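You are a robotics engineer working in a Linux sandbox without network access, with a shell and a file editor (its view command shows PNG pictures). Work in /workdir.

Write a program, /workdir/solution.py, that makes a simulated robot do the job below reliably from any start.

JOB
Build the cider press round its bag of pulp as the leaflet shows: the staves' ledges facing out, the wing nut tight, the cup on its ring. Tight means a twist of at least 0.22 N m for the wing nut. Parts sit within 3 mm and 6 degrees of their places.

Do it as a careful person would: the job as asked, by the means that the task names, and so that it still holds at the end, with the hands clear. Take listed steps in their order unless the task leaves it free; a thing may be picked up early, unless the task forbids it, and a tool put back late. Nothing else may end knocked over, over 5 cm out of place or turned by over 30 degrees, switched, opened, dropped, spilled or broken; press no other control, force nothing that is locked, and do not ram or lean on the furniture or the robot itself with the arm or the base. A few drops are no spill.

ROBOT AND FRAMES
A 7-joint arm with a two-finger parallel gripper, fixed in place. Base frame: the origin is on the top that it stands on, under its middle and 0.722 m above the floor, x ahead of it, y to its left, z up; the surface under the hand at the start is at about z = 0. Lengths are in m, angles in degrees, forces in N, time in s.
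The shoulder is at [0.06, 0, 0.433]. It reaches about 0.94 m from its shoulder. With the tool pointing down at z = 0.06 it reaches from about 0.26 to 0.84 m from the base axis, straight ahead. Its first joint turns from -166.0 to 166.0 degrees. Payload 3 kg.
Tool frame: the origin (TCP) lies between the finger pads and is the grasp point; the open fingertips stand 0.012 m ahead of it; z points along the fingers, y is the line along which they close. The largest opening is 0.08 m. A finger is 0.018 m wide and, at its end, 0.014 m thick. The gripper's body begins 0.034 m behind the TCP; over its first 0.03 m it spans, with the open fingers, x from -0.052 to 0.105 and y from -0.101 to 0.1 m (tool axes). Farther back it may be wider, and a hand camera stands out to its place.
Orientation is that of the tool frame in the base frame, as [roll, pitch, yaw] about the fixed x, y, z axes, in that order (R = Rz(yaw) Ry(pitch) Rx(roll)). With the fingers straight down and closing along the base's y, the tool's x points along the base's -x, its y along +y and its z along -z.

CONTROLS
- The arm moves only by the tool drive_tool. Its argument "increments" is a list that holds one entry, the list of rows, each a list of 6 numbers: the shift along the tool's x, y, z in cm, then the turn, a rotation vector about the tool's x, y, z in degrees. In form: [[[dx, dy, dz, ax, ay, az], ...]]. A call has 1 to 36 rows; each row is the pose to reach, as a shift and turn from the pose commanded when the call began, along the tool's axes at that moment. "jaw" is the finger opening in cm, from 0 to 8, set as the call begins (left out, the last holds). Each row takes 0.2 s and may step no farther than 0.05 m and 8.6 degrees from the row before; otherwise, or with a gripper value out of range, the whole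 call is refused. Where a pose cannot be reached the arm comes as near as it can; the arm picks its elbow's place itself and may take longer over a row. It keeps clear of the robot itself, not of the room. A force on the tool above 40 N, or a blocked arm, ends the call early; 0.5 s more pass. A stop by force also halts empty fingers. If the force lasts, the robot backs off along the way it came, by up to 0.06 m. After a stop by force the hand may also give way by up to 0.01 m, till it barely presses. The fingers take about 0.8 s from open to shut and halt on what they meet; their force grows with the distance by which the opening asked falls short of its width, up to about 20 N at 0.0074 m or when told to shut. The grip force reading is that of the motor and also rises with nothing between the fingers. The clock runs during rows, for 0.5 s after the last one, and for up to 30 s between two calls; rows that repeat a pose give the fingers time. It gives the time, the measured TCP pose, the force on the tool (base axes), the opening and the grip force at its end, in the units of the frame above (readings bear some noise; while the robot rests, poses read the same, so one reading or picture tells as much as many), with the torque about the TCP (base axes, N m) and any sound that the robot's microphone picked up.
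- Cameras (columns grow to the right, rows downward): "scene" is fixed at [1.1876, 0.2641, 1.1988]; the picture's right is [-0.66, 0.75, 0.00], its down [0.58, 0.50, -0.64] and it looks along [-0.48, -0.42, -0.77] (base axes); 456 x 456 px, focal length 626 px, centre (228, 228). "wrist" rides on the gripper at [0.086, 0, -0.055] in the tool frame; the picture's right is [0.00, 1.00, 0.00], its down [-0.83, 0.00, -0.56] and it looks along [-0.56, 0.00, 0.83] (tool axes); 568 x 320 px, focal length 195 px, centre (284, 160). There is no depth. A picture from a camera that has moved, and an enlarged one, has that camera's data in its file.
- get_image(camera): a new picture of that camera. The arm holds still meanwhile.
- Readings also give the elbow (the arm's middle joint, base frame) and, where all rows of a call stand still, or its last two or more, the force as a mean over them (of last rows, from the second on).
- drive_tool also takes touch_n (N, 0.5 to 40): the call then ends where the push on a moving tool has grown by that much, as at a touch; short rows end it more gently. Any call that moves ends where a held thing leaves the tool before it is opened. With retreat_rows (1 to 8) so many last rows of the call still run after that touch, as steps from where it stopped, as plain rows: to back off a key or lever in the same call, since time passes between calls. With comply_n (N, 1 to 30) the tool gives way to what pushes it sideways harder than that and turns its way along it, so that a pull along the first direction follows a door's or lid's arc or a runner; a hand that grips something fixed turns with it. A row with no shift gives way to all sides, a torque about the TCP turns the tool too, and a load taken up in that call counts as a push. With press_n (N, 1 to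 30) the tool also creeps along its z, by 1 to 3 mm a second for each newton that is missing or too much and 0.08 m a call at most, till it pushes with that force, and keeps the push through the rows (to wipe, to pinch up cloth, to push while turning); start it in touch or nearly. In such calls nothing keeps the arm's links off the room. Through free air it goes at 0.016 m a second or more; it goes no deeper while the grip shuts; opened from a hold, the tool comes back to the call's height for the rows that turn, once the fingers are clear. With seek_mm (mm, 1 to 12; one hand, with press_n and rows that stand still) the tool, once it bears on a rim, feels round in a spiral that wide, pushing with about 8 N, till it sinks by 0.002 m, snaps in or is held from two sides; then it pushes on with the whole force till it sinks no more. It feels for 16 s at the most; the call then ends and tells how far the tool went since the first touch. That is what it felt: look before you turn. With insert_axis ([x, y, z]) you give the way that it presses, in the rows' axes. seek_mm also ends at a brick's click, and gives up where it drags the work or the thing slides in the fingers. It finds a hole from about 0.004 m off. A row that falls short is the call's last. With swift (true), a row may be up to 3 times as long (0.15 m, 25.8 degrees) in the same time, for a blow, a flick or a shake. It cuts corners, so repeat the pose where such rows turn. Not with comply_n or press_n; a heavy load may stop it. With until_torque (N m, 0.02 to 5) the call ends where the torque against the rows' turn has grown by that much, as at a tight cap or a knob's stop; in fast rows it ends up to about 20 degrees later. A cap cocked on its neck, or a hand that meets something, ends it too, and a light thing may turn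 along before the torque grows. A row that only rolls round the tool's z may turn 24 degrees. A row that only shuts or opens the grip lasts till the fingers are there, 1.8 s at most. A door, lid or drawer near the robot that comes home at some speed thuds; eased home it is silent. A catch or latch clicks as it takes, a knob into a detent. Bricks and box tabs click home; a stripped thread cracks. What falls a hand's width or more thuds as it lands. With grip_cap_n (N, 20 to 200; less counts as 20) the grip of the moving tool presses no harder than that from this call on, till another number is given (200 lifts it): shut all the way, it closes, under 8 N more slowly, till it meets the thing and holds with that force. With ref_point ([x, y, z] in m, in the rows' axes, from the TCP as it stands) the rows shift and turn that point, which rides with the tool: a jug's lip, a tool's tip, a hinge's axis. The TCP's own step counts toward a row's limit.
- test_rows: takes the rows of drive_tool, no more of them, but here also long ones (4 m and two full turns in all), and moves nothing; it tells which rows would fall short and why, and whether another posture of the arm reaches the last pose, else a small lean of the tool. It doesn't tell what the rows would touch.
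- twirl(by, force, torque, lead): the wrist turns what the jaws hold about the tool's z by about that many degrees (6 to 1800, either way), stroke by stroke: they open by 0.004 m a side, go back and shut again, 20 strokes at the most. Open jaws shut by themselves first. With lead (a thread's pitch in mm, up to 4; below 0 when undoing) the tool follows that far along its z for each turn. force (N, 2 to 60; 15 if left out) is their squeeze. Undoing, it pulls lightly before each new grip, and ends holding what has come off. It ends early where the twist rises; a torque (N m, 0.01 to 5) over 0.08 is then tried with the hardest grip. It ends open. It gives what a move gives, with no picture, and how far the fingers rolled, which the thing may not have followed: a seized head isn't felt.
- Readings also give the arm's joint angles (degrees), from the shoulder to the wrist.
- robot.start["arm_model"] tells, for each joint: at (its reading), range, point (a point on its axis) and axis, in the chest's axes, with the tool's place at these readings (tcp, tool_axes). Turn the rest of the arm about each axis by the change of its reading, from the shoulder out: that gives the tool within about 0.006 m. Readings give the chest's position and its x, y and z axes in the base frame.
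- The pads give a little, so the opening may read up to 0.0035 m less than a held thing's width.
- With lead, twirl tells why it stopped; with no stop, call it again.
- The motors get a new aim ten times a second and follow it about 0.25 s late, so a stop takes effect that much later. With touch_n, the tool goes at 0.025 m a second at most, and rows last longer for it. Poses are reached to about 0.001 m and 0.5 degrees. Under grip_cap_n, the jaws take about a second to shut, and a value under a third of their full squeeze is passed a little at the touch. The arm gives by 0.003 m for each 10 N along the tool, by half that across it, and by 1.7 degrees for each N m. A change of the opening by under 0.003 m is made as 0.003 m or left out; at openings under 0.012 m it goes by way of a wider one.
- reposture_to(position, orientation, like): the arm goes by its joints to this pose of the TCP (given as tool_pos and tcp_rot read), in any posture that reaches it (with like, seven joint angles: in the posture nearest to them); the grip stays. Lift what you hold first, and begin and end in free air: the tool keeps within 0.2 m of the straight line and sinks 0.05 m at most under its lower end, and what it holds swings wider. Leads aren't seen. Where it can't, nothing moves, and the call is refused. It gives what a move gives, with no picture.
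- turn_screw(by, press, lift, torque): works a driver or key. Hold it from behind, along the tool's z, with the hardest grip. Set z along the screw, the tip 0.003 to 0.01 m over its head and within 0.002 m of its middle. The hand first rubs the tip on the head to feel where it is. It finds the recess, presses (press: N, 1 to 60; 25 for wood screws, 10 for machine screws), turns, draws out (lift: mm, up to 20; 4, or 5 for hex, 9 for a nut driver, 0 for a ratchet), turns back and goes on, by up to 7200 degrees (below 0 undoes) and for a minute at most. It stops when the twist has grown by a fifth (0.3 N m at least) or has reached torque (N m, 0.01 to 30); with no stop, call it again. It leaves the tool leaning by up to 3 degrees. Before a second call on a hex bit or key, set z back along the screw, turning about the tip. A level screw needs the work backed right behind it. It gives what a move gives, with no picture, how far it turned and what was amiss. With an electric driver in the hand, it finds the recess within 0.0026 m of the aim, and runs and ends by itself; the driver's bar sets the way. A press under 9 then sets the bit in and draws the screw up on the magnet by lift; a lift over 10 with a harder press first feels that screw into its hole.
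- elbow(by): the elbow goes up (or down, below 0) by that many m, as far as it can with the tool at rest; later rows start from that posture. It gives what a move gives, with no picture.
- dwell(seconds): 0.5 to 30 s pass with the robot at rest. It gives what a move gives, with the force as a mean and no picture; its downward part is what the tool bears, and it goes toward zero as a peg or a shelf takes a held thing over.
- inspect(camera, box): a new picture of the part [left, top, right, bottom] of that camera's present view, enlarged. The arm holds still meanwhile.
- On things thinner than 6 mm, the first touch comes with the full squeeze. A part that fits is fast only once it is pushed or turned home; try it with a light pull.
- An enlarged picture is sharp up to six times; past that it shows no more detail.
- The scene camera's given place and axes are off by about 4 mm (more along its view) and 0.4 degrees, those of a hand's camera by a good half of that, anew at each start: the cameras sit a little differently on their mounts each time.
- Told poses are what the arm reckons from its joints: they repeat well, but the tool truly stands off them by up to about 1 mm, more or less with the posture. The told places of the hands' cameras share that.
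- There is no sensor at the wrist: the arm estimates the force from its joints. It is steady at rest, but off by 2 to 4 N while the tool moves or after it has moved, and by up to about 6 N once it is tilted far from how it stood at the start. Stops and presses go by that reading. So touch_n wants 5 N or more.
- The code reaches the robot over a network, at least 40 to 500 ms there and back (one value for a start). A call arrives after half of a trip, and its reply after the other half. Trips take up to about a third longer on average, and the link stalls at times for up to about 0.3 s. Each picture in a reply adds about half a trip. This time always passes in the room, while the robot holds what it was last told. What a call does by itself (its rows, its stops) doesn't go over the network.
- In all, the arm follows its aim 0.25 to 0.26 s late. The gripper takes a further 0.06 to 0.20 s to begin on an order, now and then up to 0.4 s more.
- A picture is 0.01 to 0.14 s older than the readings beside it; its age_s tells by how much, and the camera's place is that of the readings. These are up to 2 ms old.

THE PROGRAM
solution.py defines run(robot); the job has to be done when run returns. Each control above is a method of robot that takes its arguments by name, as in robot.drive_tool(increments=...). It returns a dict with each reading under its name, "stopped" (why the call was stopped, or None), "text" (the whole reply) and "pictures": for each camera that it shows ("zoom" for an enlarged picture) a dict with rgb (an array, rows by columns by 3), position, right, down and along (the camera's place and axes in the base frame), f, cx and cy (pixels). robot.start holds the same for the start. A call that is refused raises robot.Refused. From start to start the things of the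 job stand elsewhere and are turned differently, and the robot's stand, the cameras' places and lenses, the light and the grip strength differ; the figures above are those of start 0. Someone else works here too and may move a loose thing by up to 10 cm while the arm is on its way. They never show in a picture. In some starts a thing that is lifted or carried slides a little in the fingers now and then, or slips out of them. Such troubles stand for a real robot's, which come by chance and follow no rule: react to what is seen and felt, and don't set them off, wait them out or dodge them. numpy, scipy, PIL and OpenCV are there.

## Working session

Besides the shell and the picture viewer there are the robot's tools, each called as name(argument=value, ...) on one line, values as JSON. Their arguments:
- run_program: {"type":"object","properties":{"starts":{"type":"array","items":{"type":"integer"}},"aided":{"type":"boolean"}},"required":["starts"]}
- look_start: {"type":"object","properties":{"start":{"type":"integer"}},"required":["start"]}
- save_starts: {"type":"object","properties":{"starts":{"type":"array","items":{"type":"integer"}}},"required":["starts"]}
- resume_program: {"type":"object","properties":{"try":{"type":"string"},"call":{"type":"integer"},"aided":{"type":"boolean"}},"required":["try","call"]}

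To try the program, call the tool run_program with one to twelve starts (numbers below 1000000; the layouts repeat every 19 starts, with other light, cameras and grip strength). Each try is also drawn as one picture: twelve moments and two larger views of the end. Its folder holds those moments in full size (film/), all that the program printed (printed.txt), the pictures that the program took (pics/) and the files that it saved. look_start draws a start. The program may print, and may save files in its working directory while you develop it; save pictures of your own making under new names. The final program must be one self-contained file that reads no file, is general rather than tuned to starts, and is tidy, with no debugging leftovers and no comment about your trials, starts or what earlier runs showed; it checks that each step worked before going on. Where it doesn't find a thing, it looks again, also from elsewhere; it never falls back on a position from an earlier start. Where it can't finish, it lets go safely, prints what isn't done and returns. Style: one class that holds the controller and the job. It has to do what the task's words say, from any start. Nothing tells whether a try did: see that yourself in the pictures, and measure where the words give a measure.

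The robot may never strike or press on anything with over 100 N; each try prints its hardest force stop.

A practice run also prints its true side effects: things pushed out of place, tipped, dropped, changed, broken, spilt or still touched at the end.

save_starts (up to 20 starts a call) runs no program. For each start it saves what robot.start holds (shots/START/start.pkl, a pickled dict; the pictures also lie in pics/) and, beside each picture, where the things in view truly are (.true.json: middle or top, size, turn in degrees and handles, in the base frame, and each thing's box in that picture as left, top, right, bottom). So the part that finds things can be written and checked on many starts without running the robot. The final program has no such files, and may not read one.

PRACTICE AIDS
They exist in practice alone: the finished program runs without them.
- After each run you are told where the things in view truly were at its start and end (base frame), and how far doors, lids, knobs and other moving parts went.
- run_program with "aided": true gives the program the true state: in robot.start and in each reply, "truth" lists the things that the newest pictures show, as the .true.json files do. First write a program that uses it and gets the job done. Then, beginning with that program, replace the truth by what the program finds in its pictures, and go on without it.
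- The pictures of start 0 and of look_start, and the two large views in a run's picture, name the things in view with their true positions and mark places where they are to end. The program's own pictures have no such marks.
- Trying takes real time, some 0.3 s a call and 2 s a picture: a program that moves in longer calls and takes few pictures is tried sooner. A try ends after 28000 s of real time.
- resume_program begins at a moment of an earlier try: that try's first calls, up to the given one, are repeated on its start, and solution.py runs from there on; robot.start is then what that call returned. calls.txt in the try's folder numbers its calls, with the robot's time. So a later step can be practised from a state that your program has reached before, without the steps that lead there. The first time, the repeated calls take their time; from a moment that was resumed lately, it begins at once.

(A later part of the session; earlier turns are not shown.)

```bash
cd /workdir; cmp solution.py /tmp/solution_057.py && echo same; python3 tools/chk2.py <<'E'
193 375 209 117 145; 348 228 123 362 144 125 338 183 124 432 242 125 457 203 126 447 158 127 387 253 123 407 134 127; 396 195 163 421 177 168 372 210 165 385 180 190 406 209 190 394 196 206 305 258 38
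194 474 156 120 103; 494 71 128 466 188 128 429 161 128 448 78 128 512 181 128 531 98 128 421 116 128 539 143 128; 481 129 166 475 157 169 488 101 169 499 133 193 463 125 193 481 129 209 454 242 45
195 393 -304 120 179; 463 -347 128 360 -303 128 378 -346 128 481 -305 128 420 -365 128 464 -262 128 421 -244 128 378 -261 128; 421 -305 166 391 -305 169 450 -306 169 421 -320 193 421 -287 193 421 -304 209 305 -302 45
196 298 394 120 -91; 343 464 128 239 423 128 341 379 128 300 482 128 257 465 128 297 362 128 359 421 128 255 380 128; 299 421 166 299 450 169 298 393 169 281 422 193 317 421 193 299 422 209 296 306 45
197 350 125 119 -153; 321 111 126 347 192 125 392 196 125 317 156 125 402 85 127 432 120 127 429 167 126 356 81 127; 376 139 165 348 125 167 399 153 167 383 124 192 365 156 191 373 140 207 271 83 44
198 299 347 120 -90; 299 314 128 299 435 128 342 418 128 342 332 128 239 375 128 256 332 128 257 418 128 360 375 128; 300 375 166 300 404 169 300 347 169 282 375 193 318 375 193 299 375 209 298 258 45
199 375 -46 120 -134; 393 34 128 395 -87 128 334 -28 128 351 15 128 352 -70 128 436 17 128 437 -69 128 455 -26 128; 394 -27 166 414 -6 169 373 -47 169 407 -40 193 382 -14 193 394 -26 209 313 -109 45
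200 301 333 120 -89; 257 402 128 300 420 128 361 361 128 240 360 128 301 300 128 342 403 128 258 317 128 344 318 128; 300 360 166 301 332 169 301 389 169 282 358 193 319 361 193 301 360 209 302 243 45
201 505 85 120 -136; 524 44 128 483 148 128 569 146 128 567 61 128 585 103 128 465 106 128 527 165 128 481 63 128; 525 104 166 548 124 169 505 84 169 513 117 193 537 91 193 524 104 209 440 23 45
202 307 265 120 -90; 307 232 128 247 292 128 307 353 128 265 335 128 368 292 128 265 249 128 350 249 128 350 335 128; 308 292 166 306 322 169 307 263 169 326 292 193 290 293 193 306 292 209 307 175 45
203 324 295 120 -1; 339 251 128 298 355 128 295 235 128 255 339 128 340 337 128 236 296 128 253 253 128 357 294 128; 296 295 166 268 295 169 325 295 169 297 314 193 297 277 193 296 295 209 413 292 45
204 516 89 120 -134; 579 66 128 493 151 128 535 169 128 493 66 128 578 152 128 536 48 128 596 109 128 475 108 128; 536 108 166 516 88 169 556 129 169 524 121 193 549 96 193 536 108 209 454 26 45
E
python3 - <<'E'
import numpy as np
D={193:"348 228 -126 362 144 -35 338 183 -80 432 242 145 457 203 100 447 158 55 387 253 -170 407 134 10",
194:"494 71 13 466 188 -167 429 161 -122 448 78 -32 512 181 148 531 98 59 421 116 -77 539 143 103",
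195:"463 -347 44 360 -303 -91 378 -346 -46 481 -305 89 420 -365 -1 464 -262 134 421 -244 180 378 -261 -136",
196:"343 464 134 239 423 -91 341 379 44 300 482 179 257 465 -136 297 362 -1 359 421 89 255 380 -46",
197:"321 111 -63 347 192 -153 392 196 162 317 156 -108 402 85 27 432 120 72 429 167 117 356 81 -18",
198:"299 314 0 299 435 180 342 418 135 342 332 45 239 375 -90 256 332 -45 257 418 -135 360 375 90",
199:"393 34 -179 395 -87 1 334 -28 -89 351 15 -134 352 -70 -44 436 17 136 437 -69 47 455 -26 91",
200:"257 402 -134 300 420 -179 361 361 90 240 360 -89 301 300 0 342 403 136 258 317 -44 344 318 46",
201:"524 44 -1 483 148 -136 569 146 134 567 61 44 585 103 88 465 106 -91 527 165 179 481 63 -46",
202:"307 232 0 247 292 -90 307 353 180 265 335 -135 368 292 90 265 249 -45 350 249 45 350 335 135",
203:"339 251 44 298 355 179 295 235 -2 255 339 -136 340 337 134 236 296 -91 253 253 -46 357 294 88",
204:"579 66 45 493 151 -134 535 169 -179 493 66 -44 578 152 136 536 48 1 596 109 91 475 108 -89"}
for k,s in D.items():
    v=np.array(s.split(),float).reshape(8,3); d=v[:,:2]-v[:,:2].mean(0)
    print(k,'ledge-out error %.1f'%np.abs((v[:,2]-np.degrees(np.arctan2(d[:,1],d[:,0]))-90+180)%360-180).max(),end='; ')
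E
wc -l runs/057_start200/calls.txt
```

```text
same
193 tilt 2.0 | stave 0.8 hoop 1.0 plates 0.9 1.2 blocks 0.2 0.4 disc 1.5 cup 1.4 | z [157, 161, 160, 184, 184, 200, 36]
194 tilt 0.0 | stave 0.9 hoop 1.0 plates 1.9 1.2 blocks 1.5 0.6 disc 1.0 cup 1.5 | z [157, 160, 160, 184, 184, 200, 36]
195 tilt 0.0 | stave 1.0 hoop 0.9 plates 1.2 1.5 blocks 2.2 0.9 disc 0.4 cup 1.7 | z [157, 160, 160, 184, 184, 200, 36]
196 tilt 0.0 | stave 0.9 hoop 0.9 plates 1.2 0.5 blocks 0.3 0.6 disc 0.2 cup 1.2 | z [157, 160, 160, 184, 184, 200, 36]
197 tilt 1.1 | stave 0.9 hoop 1.9 plates 0.5 1.2 blocks 1.0 0.8 disc 0.7 cup 0.4 | z [158, 160, 160, 185, 184, 200, 37]
198 tilt 0.0 | stave 0.5 hoop 0.8 plates 0.8 1.7 blocks 0.8 0.8 disc 0.3 cup 1.0 | z [157, 160, 160, 184, 184, 200, 36]
199 tilt 0.0 | stave 0.8 hoop 0.4 plates 0.7 1.0 blocks 0.8 0.8 disc 0.6 cup 1.7 | z [157, 160, 160, 184, 184, 200, 36]
200 tilt 0.0 | stave 1.1 hoop 0.5 plates 1.1 1.0 blocks 2.1 0.8 disc 0.6 cup 0.3 | z [157, 160, 160, 184, 184, 200, 36]
201 tilt 0.0 | stave 0.8 hoop 0.4 plates 1.8 1.2 blocks 0.5 0.6 disc 1.1 cup 0.8 | z [157, 160, 160, 184, 184, 200, 36]
202 tilt 0.0 | stave 0.6 hoop 0.8 plates 1.4 0.3 blocks 0.8 1.1 disc 1.3 cup 0.4 | z [157, 160, 160, 184, 184, 200, 36]
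203 tilt 0.0 | stave 0.8 hoop 0.6 plates 1.0 1.0 blocks 0.9 0.8 disc 0.6 cup 0.9 | z [157, 160, 160, 184, 184, 200, 36]
204 tilt 0.0 | stave 0.6 hoop 0.8 plates 1.1 0.5 blocks 1.3 0.6 disc 0.8 cup 0.9 | z [157, 160, 160, 184, 184, 200, 36]
193 ledge-out error 0.7; 194 ledge-out error 0.7; 195 ledge-out error 0.7; 196 ledge-out error 0.8; 197 ledge-out error 1.1; 198 ledge-out error 0.6; 199 ledge-out error 1.6; 200 ledge-out error 0.9; 201 ledge-out error 0.8; 202 ledge-out error 0.5; 203 ledge-out error 1.1; 204 ledge-out error 1.0; 2847 runs/057_start200/calls.txt
```

View /workdir/runs/057_start200/film.png

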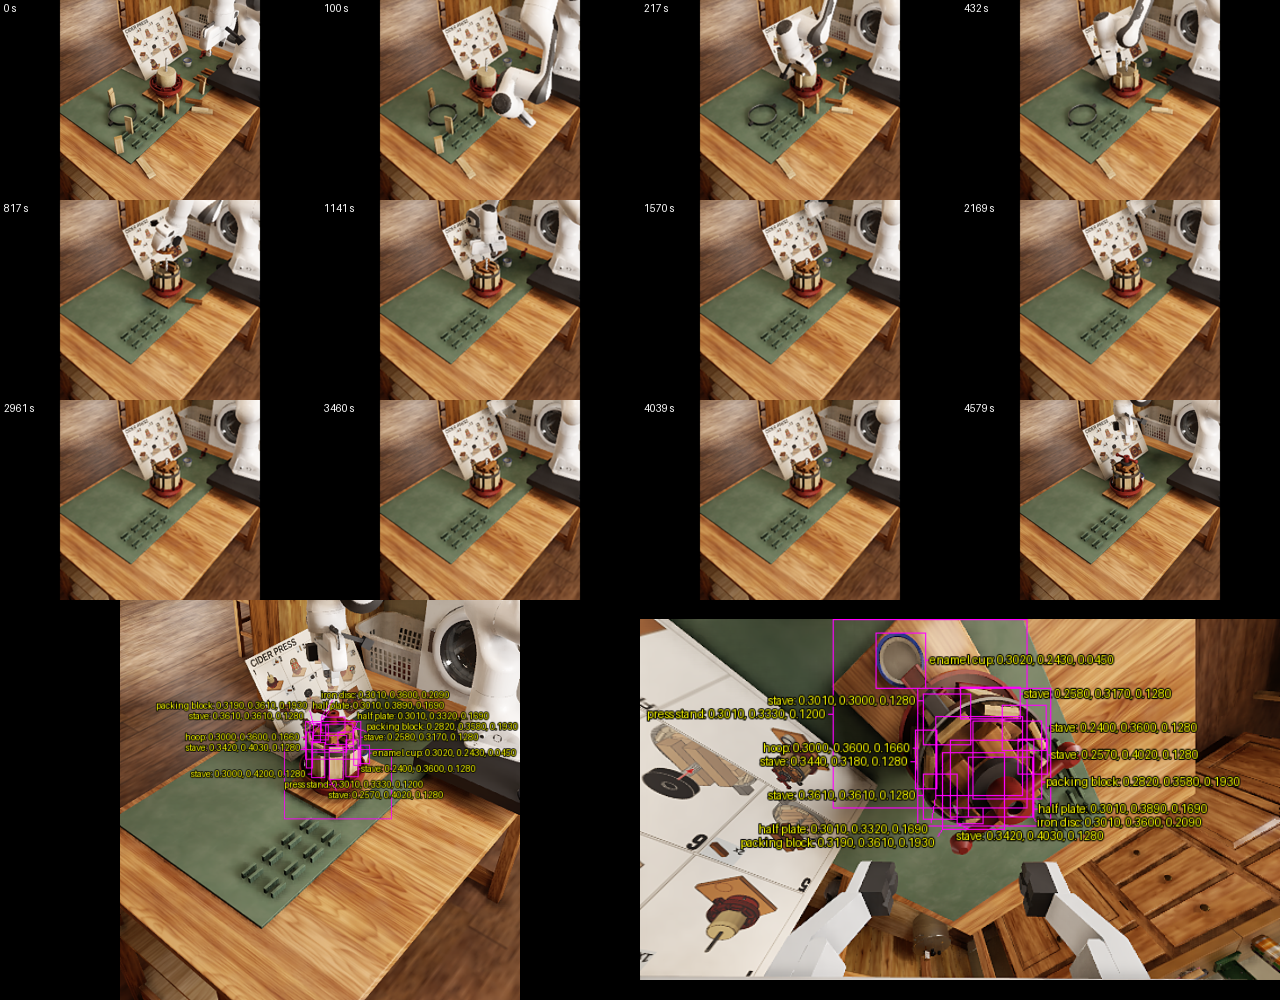

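```bash
cd /workdir; python3 - <<'E'
import glob,json,re,numpy as np
R='runs/057_start200'
C=[l.split() for l in open(R+'/calls.txt') if l[:1].isdigit() or l.strip()[:1].isdigit()]
ins=[(int(c[0]),float(c[1])) for c in C if c[3]=='inspect']
P=sorted(glob.glob(R+'/pics/*zoom*.png'),key=lambda p:int(re.findall(r'(\d+)_',p.split('/')[-1])[0]))
print(len(ins),len(P),P[:2]); print(open(P[0][:-4]+'.json').read()[:500])
# compact call pattern between 1100 s and 1750 s
s=''
for c in C:
    t=float(c[1])
    if 1100<t<1800: s+={'inspect':'i','drive_tool':'d','reposture_to':'r'}.get(c[3],'?')+('[%d]'%t if c[3]=='drive_tool' and s[-1:]!='d' and s[-1:]!=']' else '')
print(s)
E
```

```text
1139 1139 ['runs/057_start200/pics/004_zoom.png', 'runs/057_start200/pics/007_zoom.png']
{"position": [0.3009, -0.1006, 0.4502], "right": [0.5996, 0.8003, 0.0019], "down": [0.7721, -0.5792, 0.2614], "along": [0.2103, -0.1553, -0.9652], "f": 289.3, "cx": 284.0, "cy": 237.9, "age_s": 0.038}
rriid[1121]rrriid[1129]id[1130]dddid[1141]rrrriririririririririrririrrirriririririririririririririririririririririd[1262]riid[1274]rrriid[1283]rrriid[1297]rriid[1303]id[1305]dddid[1320]drriid[1331]rrriid[1339]id[1340]dddirrrd[1360]rriid[1366]ddiid[1372]dddiid[1377]riiiiid[1381]id[1383]ddddiiiid[1398]rrrrriirrririrriririrrirrrrrirririririd[1480]rriid[1491]rrriid[1499]id[1501]rrriririririrrirrrrirririririd[1567]rriid[1578]rrrriirrririrriririrrirrrrrirriririririririririririririririririririririririririd[1711]riid[1722]rrrrriirrririrriririrrirrirriri
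```

```bash
cd /workdir; python3 - <<'E'
import glob,json,re,numpy as np,cv2
R='runs/057_start200'
C=[l.split() for l in open(R+'/calls.txt') if l.strip()[:1].isdigit()]
ins=[(int(c[0]),float(c[1])) for c in C if c[3]=='inspect']
P=sorted(glob.glob(R+'/pics/*zoom*.png'),key=lambda p:int(re.findall(r'(\d+)_',p.split('/')[-1])[0]))
sel=[k for k,(n,t) in enumerate(ins) if 1486<t<1503 or 1572<t<1592 or 1716<t<1735][:12]
ims=[]
for k in sel:
    j=json.load(open(P[k][:-4]+'.json')); im=cv2.resize(cv2.imread(P[k]),(426,240))
    p,a=np.array(j['position']),np.array(j['along']); g=p-a*p[2]/a[2]
    cv2.putText(im,'%d %.0fs'%ins[k],(4,16),0,.55,(0,255,255),2); ims.append(im); print(ins[k],P[k][-14:],'cam',p.round(3),'ground',g[:2].round(3),'f',j['f'])
while len(ims)%3: ims.append(ims[0]*0)
cv2.imwrite('/tmp/loop200.png',np.vstack([np.hstack(ims[i:i+3]) for i in range(0,len(ims),3)]))
s=''
for c in C:
    t=float(c[1])
    if 1700<t<4200: s+={'inspect':'i','drive_tool':'d','reposture_to':''}.get(c[3],'?')+('[%d]'%t if c[3]=='drive_tool' and s[-1:]!='d' and s[-1:]!=']' else '')
print(re.sub(r'i{5,}',lambda m:'(%di)'%len(m.group()),s))
E
```

```text
(932, 1498.4) /1007_zoom.png cam [ 0.328 -0.032  0.081] ground [ 0.16 -0.03] f 289.3
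(933, 1498.5) /1008_zoom.png cam [ 0.328 -0.032  0.081] ground [ 0.16 -0.03] f 566.0
(935, 1499.9) /1010_zoom.png cam [ 0.319 -0.033  0.064] ground [ 0.185 -0.031] f 509.3
(969, 1572.1) /1045_zoom.png cam [0.3   0.404 0.327] ground [0.297 0.494] f 384.3
(970, 1572.3) /1046_zoom.png cam [0.3   0.404 0.327] ground [0.298 0.494] f 353.1
(976, 1586.9) /1052_zoom.png cam [ 0.326 -0.004  0.081] ground [ 0.161 -0.037] f 289.3
(977, 1587.1) /1053_zoom.png cam [ 0.326 -0.004  0.081] ground [ 0.161 -0.037] f 569.7
(1061, 1733.7) /1138_zoom.png cam [ 0.327 -0.032  0.081] ground [ 0.159 -0.031] f 289.3
(1062, 1733.9) /1139_zoom.png cam [ 0.327 -0.032  0.081] ground [ 0.159 -0.031] f 566.8
iiiid[1711]iid[1722](55i)d[1900]iid[1908](55i)d[2086]iid[2093]iid[2101]id[2102](53i)d[2264]iid[2271](55i)d[2447]iid[2455](73i)d[2799]iid[2810](55i)d[2990]iid[2998]iid[3008]id[3010](53i)d[3190]iid[3198](55i)d[3378]iid[3387](55i)d[3558]iid[3567]iid[3578]id[3580](65i)d[3880]iid[3891]iid[3901]id[3903](6i)d[3945](47i)d[4071]iid[4079]iid[4087]id[4089]dddiiid[4110]ddiid[4113]diid[4123]dddiid[4142]iid[4154]id[4155]dddiiid[4166]ddiid[4170]diid[4174]dddiid[4181]iid[4189]iid[4199]i
```

View /tmp/loop200.png

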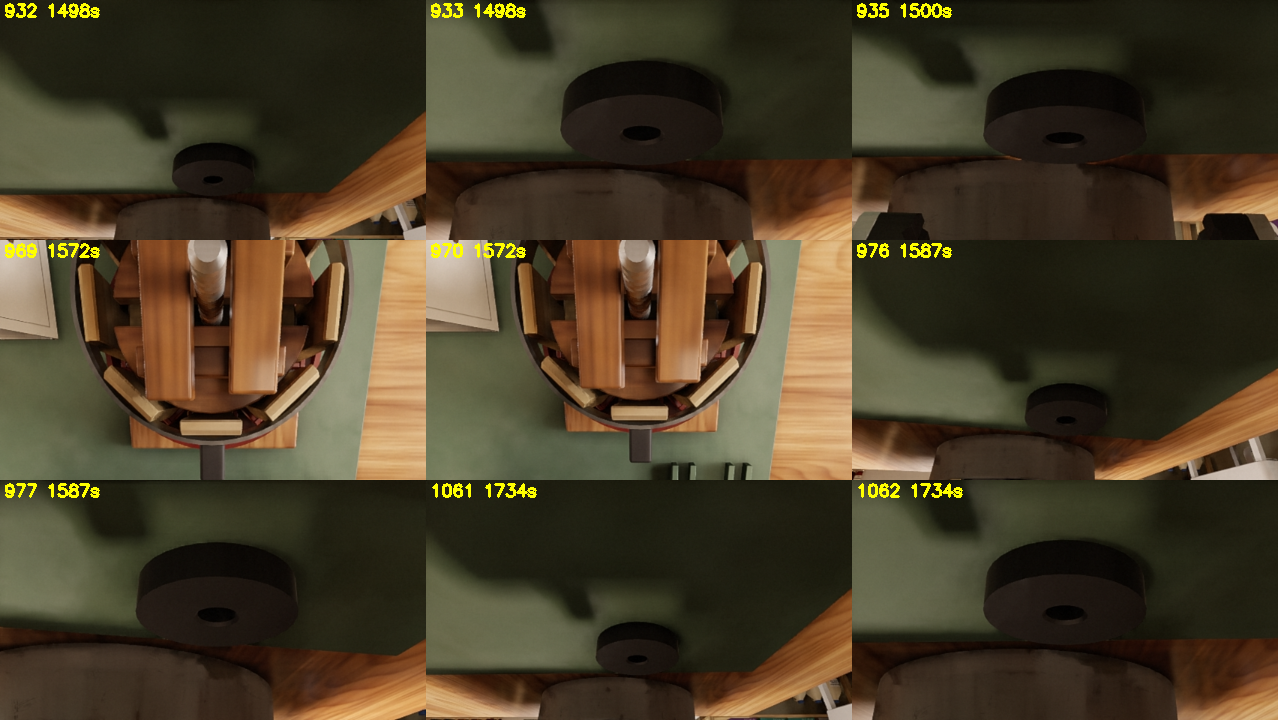

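```bash
cd /workdir; export OMP_NUM_THREADS=1 OPENBLAS_NUM_THREADS=1; grep -n "^POSSIBLE\|LIKELY =\|LIKELY,.*=" solution.py; grep -n -A16 "^def examine\|^def make_view" solution.py | cut -c1-170; cat > dev/t_disc200.py <<'E'
import sys,json; sys.path.insert(0,'/workdir/dev')
from t_state import *
from PIL import Image
job=getjob('056_start181',13)
disc=next(t for t in job.things if t.name=='disc'); print(show(disc.pose))
R='/workdir/runs/057_start200/pics/'
for n in (1008,1010,1053,1139):
    j=json.load(open(R+'%d_zoom.json'%n)); j['rgb']=np.array(Image.open(R+'%d_zoom.png'%n).convert('RGB'))
    v=make_view(j); v.blockers=[]
    fit=examine(make_thing('disc',disc.pose),[v],job.others(disc),job.mat,job.random,1.3)
    print(n,show(fit.pose),'support %.2f evidence %.0f'%(fit.support,fit.evidence),flush=True)
E
timeout 120 python3 -u dev/t_disc200.py 2>&1 | tail
```

```text
734:CERTAIN, SURE, LIKELY, POSSIBLE = 0.7, 0.6, 0.42, 0.3
298:def make_view(picture, mount=None):
299-    """A picture with its camera; mount corrects the camera's told pose."""
300-    axes = Rotation.from_matrix(np.array([picture[k] for k in ("right", "down", "along")]).T)
301-    told = pose(picture["position"], axes.as_matrix())
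302-    return Record(told=told, pose=told if mount is None else told @ mount, f=picture["f"],
303-                  centre=np.array([picture["cx"], picture["cy"]]) - 0.5,
304-                  size=np.array(picture["rgb"].shape[1::-1]), blockers=[], mask=None,
305-                  image=picture["rgb"].astype(np.float32))
306-
307-
308-def project(view, points):
309-    local = (points - view.pose[:3, 3]) @ view.pose[:3, :3]
310-    return view.centre + view.f * local[..., :2] / np.maximum(local[..., 2:], 1e-3)
311-
312-
313-def in_frame(view, points, border=3):
314-    pixels = project(view, points)
--
929:def examine(guess, views, known, mat, rng, bias=1.0):
930-    """The best fit of a part that was proposed at about that pose; another way round must beat it by the bias."""
931-    best = refit(make_thing(guess.name, guess.pose), views, known, leeway(2.5, 0.7, 0.3, 5), rng)
932-    if on_brink(guess, mat) or best.support < SURE:
933-        tilted = refit(make_thing(guess.name, guess.pose), views, known, leeway(4, 5, 7, 6), rng)
934-        best = tilted if tilted.support > 1.15 * best.support and sinking(tilted, mat) < 0.002 else best
935-    if best.support > POSSIBLE and best.name == "stave":
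936-        fits = [refit(t, views, known, leeway(1.5, 1, 1.5, 3), rng) for t in likenesses(best)]
937-        best = max(fits, key=lambda t: t.support * (bias if t is best else 1))
938-    return grounded(best, mat)
939-
940-
941-def find_parts(wanted, views, cells, known, mat, rng):
942-    """Finds, over the cells, as many as it can of the wanted parts (name: count)."""
943-    planes, found = edge_planes(views, cells, mat), []
944-    for name, count in wanted.items():
945-        taken, fits = [*known, *found], []
[195.3 -29.9   9. ][ 0.   0.  90.9]
1008 [194.3 -30.4   9. ][ 0.   0.  86.8] support 0.73 evidence 29
1010 [194.1 -30.6   9. ][ 0.   0.  88.6] support 0.76 evidence 28
1053 [194.2 -31.2   9. ][ 0.   0.  83.2] support 0.74 evidence 29
1139 [194.3 -30.5   9. ][ 0.   0.  97.1] support 0.70 evidence 29
```

```bash
cd /workdir; export OMP_NUM_THREADS=1 OPENBLAS_NUM_THREADS=1; cat > dev/t_disc200b.py <<'E'
import sys,json,re; sys.path.insert(0,'/workdir/dev')
from t_state import *
from PIL import Image
R='/workdir/runs/057_start200'
C=[l.split() for l in open(R+'/calls.txt') if l.strip()[:1].isdigit()]
ins=[(int(c[0]),float(c[1])) for c in C if c[3]=='inspect']
P=sorted(glob.glob(R+'/pics/*zoom*.png'),key=lambda p:int(re.findall(r'(\d+)_',p.split('/')[-1])[0]))
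def view(k):
    j=json.load(open(P[k][:-4]+'.json')); j['rgb']=np.array(Image.open(P[k]).convert('RGB')); return make_view(j)
def aim(v):
    d=v.pose[:3,:3]@np.r_[(v.size/2-v.centre)/v.f,1]; p=v.pose[:3,3]; return (p-d*(p[2]-.015)/d[2])[:2]
if __name__=='__main__':
    for lo,hi in ((1398,1482),(1498,1568),(1586,1640),(1733,1790)):
        print('--'); print(' '.join('%d:%d(%.0f,%.0f|z%.0f)'%(k,t,*(1000*aim(view(k))),1000*view(k).pose[2,3]) for k,(n,t) in enumerate(ins) if lo<t<hi))
E
timeout 100 python3 -u dev/t_disc200b.py 2>&1 | tail; sed -n '/^def find_lost/,/^def [a-z_]*(.*):$/p' solution.py | cut -c1-170 | head -40; grep -n -A12 "^def grounded" solution.py | cut -c1-170
```

```text
--
326:1408(251,-19|z80) 327:1408(200,-30|z80) 328:1415(209,-29|z380) 329:1417(187,-17|z380) 330:1421(179,-41|z380) 331:1425(205,-48|z380) 332:1440(196,-28|z272) 333:1444(197,-28|z272) 334:1454(195,-32|z272) 335:1458(198,-32|z272) 336:1472(223,-28|z380) 337:1474(189,13|z380) 338:1477(197,-54|z380)
--
341:1498(251,-31|z81) 342:1498(200,-30|z81) 343:1499(204,-31|z64) 344:1508(212,-29|z380) 345:1511(189,-18|z380) 346:1514(182,-42|z379) 347:1517(207,-48|z380) 348:1532(197,-29|z272) 349:1536(196,-28|z272) 350:1544(195,-33|z272) 351:1547(198,-32|z272) 352:1560(225,-27|z380) 353:1562(191,11|z380) 354:1565(199,-54|z380)
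--
357:1586(250,-19|z81) 358:1587(200,-29|z81) 359:1594(211,-28|z380) 360:1596(188,-17|z380) 361:1600(180,-40|z380) 362:1604(205,-47|z380) 363:1623(196,-28|z272) 364:1627(195,-28|z272) 365:1637(195,-32|z272)
--
393:1733(250,-32|z81) 394:1733(199,-31|z81) 395:1741(210,-30|z381) 396:1743(187,-18|z380) 397:1747(178,-42|z381) 398:1751(203,-46|z380) 399:1771(198,-28|z272) 400:1775(197,-26|z272) 401:1780(196,-31|z272) 402:1783(198,-31|z272)
def find_lost(name, guesses, views, cells, height, known, mat, rng):
    """The three best fits of a lost part: at the guesses, in its plain rests or, failing these, lying anyhow."""
    def borne(thing, slack=0.008):
        depth, middle = sinking(thing, mat), middle_of(thing)
        at_hand = carry(inverse(mat.pose), middle)[1] > 0.01 - MAT_SIZE[1] / 2 and outreach(middle) < 1.02
        return at_hand and depth < slack and (depth > -slack or clearance(thing.shape, thing.pose, clutter) < slack)

    def fits_in(thing):
        return borne(thing, 0.006) and not any(overlap(thing, other, 0.0025) for other in known)

    clutter = make_clutter([t for t in known if t.name != "pedestal"])
    fits = find_parts({name: 1}, views, cells, known, mat, rng)
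    fits += [t for t in (examine(make_thing(name, at), views, known, mat, rng) for at in guesses)
             if not any(overlap(t, other) for other in known if other.name == name)]
    if views and name != "stand" and not best_apart(fits, 1, CERTAIN):
        overturned = propose(name, OVERTURNED.get(name, []), edge_planes(views, cells, mat), cells, 30)[:20]
        fallen = [make_thing(name, shift(z=ground(mat, carry(at, SHAPES[name].centre))) @ at) for _, at in overturned]
        fallen += islice(filter(borne, (make_thing(name, at) for at in propose_fallen(name, views, cells, height, known, rng))), 80)
        fallen = list(filter(fits_in, [refit(t, views, known, leeway(3, 3, 4, 4), rng) for t in fallen]))
        fallen = [refit(spun(t, axis, a), views, known, leeway(2, 2, 4, 3), rng)
                  for t in best_apart(fallen, 5, POSSIBLE) for axis, a in ((X, 0), (X, 180), (Z, -15), (Z, 15))]
        fits += [examine(righted(t), views, known, mat, rng) for t in best_apart(filter(fits_in, fallen), 3, POSSIBLE)]
    return [righted(t) for t in best_apart(filter(borne, fits), 3, POSSIBLE)]


# ---------------------------------------------------------------- the controller and the job

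RUN_UP = np.array([1.5, 1.5, 5]) * MM
PECKS = [(0, 0), (0, 0), (1.2, 0), (-1.2, 0), (0, 1), (0, -1), (2.4, 0), (-2.4, 0), (1.2, 1), (-1.2, -1), (1.2, -1), (-1.2, 1)]
PITCH, STROKE, NUT_LOW = 1.6 * MM, (-80, 100), 207.5 * MM
Mishap, Impasse = InterruptedError, LookupError


class CiderPress:
    """Drives the robot through the leaflet's steps."""

    def __init__(self, robot):
        self.robot = robot
        self.random = np.random.default_rng(0)
        self.limits = np.array(robot.start["arm_model"]["range"]).T
918:def grounded(thing, mat):
919-    """Takes the small errors of tilt and height out of the fit of a part that rests on the ground."""
920-    at = pose(middle_of(thing)) @ squared(thing.pose) @ pose(-thing.shape.centre)
921-    if np.linalg.norm(carry(at, thing.shape.corners) - corners_of(thing), axis=1).max() > 0.002:
922-        at = thing.pose
923-    lift = sinking(make_thing(thing.name, at), mat)
924-    if abs(lift) < 0.003 and thing.name != "stand":
925-        thing.pose = shift(z=lift) @ at
926-    return thing
927-
928-
929-def examine(guess, views, known, mat, rng, bias=1.0):
930-    """The best fit of a part that was proposed at about that pose; another way round must beat it by the bias."""
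```

```bash
cd /workdir; export OMP_NUM_THREADS=1 OPENBLAS_NUM_THREADS=1; cat > dev/t_disc200c.py <<'E'
import sys; sys.path.insert(0,'/workdir/dev')
from t_disc200b import *
job=getjob('056_start181',13)
disc=next(t for t in job.things if t.name=='disc'); true=disc.pose.copy(); known=job.others(disc)
for close,conf in (((332,336),(342,343)),((348,352),(358,)),((399,403),(394,))):
    views=[view(k) for k in range(*close)]
    cells=lattice(pose(middle_of(disc)*(X+Y)),.068,.068,CELL)
    fits=find_lost('disc',[true],views,cells,.085,known,job.mat,job.random)
    print('found',[(show(t.pose),round(t.support,2)) for t in fits],flush=True)
    for start in ([fits[0].pose] if fits else [])+[true]:
      for rep in range(3):
        t=make_thing('disc',start); vs=[]; out=[]
        for k in conf:
            vs.append(view(k)); fit=examine(t,vs,known,job.mat,job.random,1.3)
            out.append('sup %.2f last %.2f moved %.1f turned %.0f'%(fit.support,edge_support(fit,vs[-1:],known)[0],1e3*np.linalg.norm(middle_of(fit)-middle_of(t)),gap(start,fit.pose)[1])); t=fit
        print('   ',' | '.join(out),flush=True)
E
timeout 200 python3 -u dev/t_disc200c.py 2>&1 | tail -24; grep -n -A22 "^def refit" solution.py | cut -c1-170
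```

```text
disc [0.53] [[0.07, False], [0.04, False], [0.06, True], [0.05, False], [0.06, True], [0.12, False], [0.17, False], [0.16, False], [0.07, False], [0.06, False], [0.05, False], [0.04, False]]
found [('[195.6 -28.3   9. ][   0.     0.  -171.4]', 0.53)]
    sup 0.70 last 0.17 moved 2.3 turned 1 | sup 0.82 last 0.14 moved 0.6 turned 1
    sup 0.71 last 0.20 moved 2.5 turned 1 | sup 0.80 last 0.13 moved 0.2 turned 5
    sup 0.71 last 0.22 moved 2.4 turned 1 | sup 0.80 last 0.77 moved 3.2 turned 3
    sup 0.73 last 0.17 moved 1.1 turned 2 | sup 0.80 last 0.11 moved 0.4 turned 1
    sup 0.71 last 0.16 moved 1.0 turned 3 | sup 0.82 last 0.14 moved 0.6 turned 7
    sup 0.71 last 0.16 moved 1.0 turned 6 | sup 0.81 last 0.14 moved 0.5 turned 8
disc [0.51] [[0.07, True], [0.07, False], [0.05, False], [0.08, False], [0.06, True], [0.04, False], [0.06, False], [0.06, False], [0.05, False], [0.08, False], [0.15, False], [0.18, False]]
found [('[195.6 -28.5   9. ][  0.    0.  166.1]', 0.53)]
    sup 0.70 last 0.14 moved 3.0 turned 1
    sup 0.72 last 0.14 moved 2.9 turned 5
    sup 0.70 last 0.16 moved 3.1 turned 0
    sup 0.75 last 0.16 moved 2.0 turned 6
    sup 0.71 last 0.14 moved 1.8 turned 3
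    sup 0.70 last 0.12 moved 1.7 turned 1
disc [0.49] [[0.06, False], [0.06, True], [0.04, False], [0.06, True], [0.19, False], [0.06, False], [0.05, False], [0.18, False], [0.03, False], [0.15, False], [0.16, False], [0.05, False]]
found [('[195.7 -28.1   9. ][   0.     0.  -157.4]', 0.53)]
    sup 0.74 last 0.15 moved 2.7 turned 4
    sup 0.73 last 0.21 moved 3.2 turned 3
    sup 0.73 last 0.15 moved 2.7 turned 2
    sup 0.71 last 0.17 moved 0.8 turned 1
    sup 0.72 last 0.15 moved 1.1 turned 2
    sup 0.74 last 0.15 moved 1.3 turned 0
452:def refit(thing, views, others, spread, rng):
453-    """Fits the thing to the pictures that show it and notes how well they bear it out."""
454-    middle = carry(thing.pose, thing.shape.centre)
455-    views = sorted((v for v in views if in_frame(v, carry(thing.pose, thing.shape.marks)).mean() > 0.15),
456-                   key=lambda v: np.linalg.norm(v.pose[:3, 3] - middle) / v.f)[:7]
457-    others = [t for t in others if t is not thing]
458-    pixel = np.mean([np.linalg.norm(v.pose[:3, 3] - middle) / v.f for v in views] or [0])
459-    if np.abs(spread[:3]).max() > 1.6 * MM:
460-        search_pose(thing, views, others, spread, rng)
461-    for reach in (2 * MM + 1.5 * pixel, 1 * MM + pixel):
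462-        settle_poses([thing], [spread], views, others, reach, view_spread=JITTER)
463-    thing.support, thing.evidence = edge_support(thing, views, others)
464-    return thing
465-
466-
467-# ---------------------------------------------------------------- the things, drawn in mm
468-
469-def around(solids, count):
470-    return [carry(turn(Z, 360 * k / count), solid) for k in range(count) for solid in solids]
471-
472-
473-def stand_shape():
474-    socket = [box(68, 71, -20, 20, 65, 83), box(50.7, 53.4, -16.7, 16.7, 65, 83),
```

```bash
cd /workdir; export OMP_NUM_THREADS=1 OPENBLAS_NUM_THREADS=1; cat > dev/t_last.py <<'E'
import sys,re; sys.path.insert(0,'/workdir/dev')
from t_disc200b import *
rng=np.random.default_rng(0)
def new(fit,v,others): return refit(make_thing(fit.name,fit.pose),[v],others,leeway(1,1,0.3,1),rng)
if sys.argv[1]=='200':
    job=getjob('056_start181',13); disc=next(t for t in job.things if t.name=='disc'); known=job.others(disc)
    for conf in ((327,),(342,),(342,343),(358,),(394,)):
        vs=[view(k) for k in conf]; fit=examine(make_thing('disc',disc.pose),vs,known,job.mat,rng,1.3); n=new(fit,vs[-1],known)
        print(conf,'old %.2f new %.2f ev %.0f'%(edge_support(fit,vs[-1:],known)[0],n.support,n.evidence))
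else:
  total=0
  for R in sorted(glob.glob('/workdir/runs/%s_start*'%sys.argv[1])):
    L=open(R+'/log.txt').read().split('\n')
    for i,l in enumerate(L):
        if l.startswith('  confirm') and '[view' in L[i+1]:
            total+=1; sup=float(l.split('support')[1].split()[0]); nxt=[x for x in L[i+2:i+4]]
            if not any('not where' in x or x.startswith('  search') for x in nxt[:1]): continue
            k=int(re.findall(r'\d+',L[i+1])[0]); d=pickle.load(open('%s/v%03d.pk'%(R,k),'rb'))
            v=Record(**d['view'],image=cv2.imread('%s/v%03d.png'%(R,k))[...,::-1].astype(np.float32),blockers=[],mask=None)
            fit=make_thing(*d['things'][0]); others=[make_thing(*t) for t in d['others']]
            o=edge_support(fit,[v],others); n=new(fit,v,others)
            f=next((x for x in L[i+2:] if x.startswith('  search')),''); m=re.search(r"'\[([-\d. ]+)\]",f)
            dist=np.linalg.norm(np.array(m.group(1).split(),float)-1000*fit.pose[:3,3]) if m else -1
            print(R[-3:],fit.name,'sup %.2f'%sup,l.split('moved')[1].split(']')[0],'old %.2f/%.0f new %.2f'%(*o,n.support),'| search',f.split()[1] if f else '','%.0f mm away'%dist,flush=True)
  print('confirms',total)
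E
timeout 60 python3 -u dev/t_last.py 200 2>&1 | tail -6; (timeout 100 python3 -u dev/t_last.py '05[036]' 2>&1 | tail -45)
```

```text
(327,) old 0.14 new 0.75 ev 29
(342,) old 0.17 new 0.71 ev 29
(342, 343) old 0.12 new 0.13 ev 37
(358,) old 0.12 new 0.73 ev 29
(394,) old 0.15 new 0.71 ev 29
151 half plate sup 0.13  [0.0105, 8.38 old 0.12/80 new 0.13 | search half 130 mm away
151 half plate sup 0.08  [0.0062, 7.46 old 0.07/62 new 0.07 | search half 85 mm away
152 block sup 0.49  [0.0001, 0.0329 old 0.03/35 new 0.03 | search block 89 mm away
153 block sup 0.67  [0.0042, 4.27 old 0.16/51 new 0.65 | search block 4 mm away
154 half plate sup 0.47  [0.0, 0.0077 old 0.05/63 new 0.05 | search half 63 mm away
155 hoop sup 0.51  [0.0018, 0.0102 old 0.09/147 new 0.10 | search hoop 81 mm away
159 stave sup 0.47  [0.0, 0.0502 old 0.06/48 new 0.05 | search stave 100 mm away
162 cup sup 0.50  [0.0001, 0.24 old 0.03/48 new 0.04 | search cup 60 mm away
163 hoop sup 0.56  [0.0, 0.0028 old 0.08/148 new 0.08 | search hoop 95 mm away
164 stave sup 0.91  [0.0051, 0.99 old 0.87/54 new 0.88 | search stave 0 mm away
164 block sup 0.53  [0.0006, 0.0202 old 0.09/29 new 0.09 | search block 51 mm away
167 cup sup 0.51  [0.0, 1.37 old 0.02/48 new 0.02 | search cup 91 mm away
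181 stave sup 0.50  [0.0049, 180.0 old 0.44/38 new 0.51 | search stave 87 mm away
181 stave sup 0.40  [0.0009, 0.0606 old 0.25/38 new 0.39 | search stave 87 mm away
183 stave sup 0.58  [0.0137, 1.17 old 0.51/49 new 0.58 | search stave 4 mm away
185 block sup 0.46  [0.0017, 2.35 old 0.23/35 new 0.29 | search block 29 mm away
187 hoop sup 0.54  [0.0001, 0.0044 old 0.08/146 new 0.09 | search hoop 55 mm away
189 cup sup 0.49  [0.0, 2.68 old 0.02/48 new 0.02 | search cup 96 mm away
191 disc sup 0.54  [0.0001, 0.25 old 0.11/37 new 0.11 | search disc 81 mm away
confirms 1932
```

```bash
cd /workdir; cmp solution.py /tmp/solution_057.py && echo same_as_057; python3 -m py_compile solution.py && echo compiles; wc -l solution.py; grep -n "^class \|^def \|^import \|^from " solution.py | head -40; echo ---; grep -n "open(\|pickle\|truth\|np.load\|imread\|imwrite\|\.save(" solution.py | head; echo ---; grep -n -i "start [0-9]\|trial\|earlier run\|debug" solution.py | head; ls
```

```text
same_as_057
compiles
2330 solution.py
8:from functools import lru_cache
9:from itertools import islice, product, takewhile
10:from types import SimpleNamespace as Record
12:import cv2
13:import numpy as np
14:from scipy.linalg import block_diag
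15:from scipy.ndimage import gaussian_filter, gaussian_filter1d
16:from scipy.spatial import ConvexHull, cKDTree
17:from scipy.spatial.transform import Rotation
26:def unit(v):
31:def pose(place=(0, 0, 0), axes=None):
39:def shift(x=0.0, y=0.0, z=0.0):
43:def turn(axis, degrees):
47:def inverse(t):
51:def carry(t, points):
55:def twisted(t, twist):
60:def twist_between(a, b):
64:def gap(a, b):
70:def angle(u, v):
74:def heading(degrees):
78:def bearing(v):
84:def box(x0, x1, y0, y1, z0, z1):
88:def lathe(*profile, sides=24, start=0, end=360):
94:def tube(inner, outer, z0, z1, sides=36, skip=0):
100:def depth_in(shape, points):
105:def make_shape(solids, unseen=(), circles=(), piece=6, grain=4, above=-np.inf):
159:def thinned(points, cell):
163:def hidden(shape, at, eye, points):
181:def make_clutter(things):
190:def gaps_to(shape, at, columns):
195:def clearance(shape, at, clutter, most=0.02):
226:def spin(radians):
235:def link_poses(joints):
245:def arm_balls(frames):
249:def solve_arm(tool, rolls):
274:def outreach(points):
281:def leeway(across, up, tilt, yaw):
286:def leeway_in_hand(tool, origin, slide, swivel):
298:def make_view(picture, mount=None):
308:def project(view, points):
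---
---
1861:        trials = [(self.known_hold, 0.25, 0.3, 0.11), (before, 1.5, 2.5, 0.05), (before, 4, 6, 0), (before, 9, 13, 0)]
1862:        for hold, slide, swivel, credit in trials + [(slip @ before, 4, 6, -0.04) for slip in slips]:
__pycache__
data
dev
pics
runs
shots
solution.py
start0
tools
```

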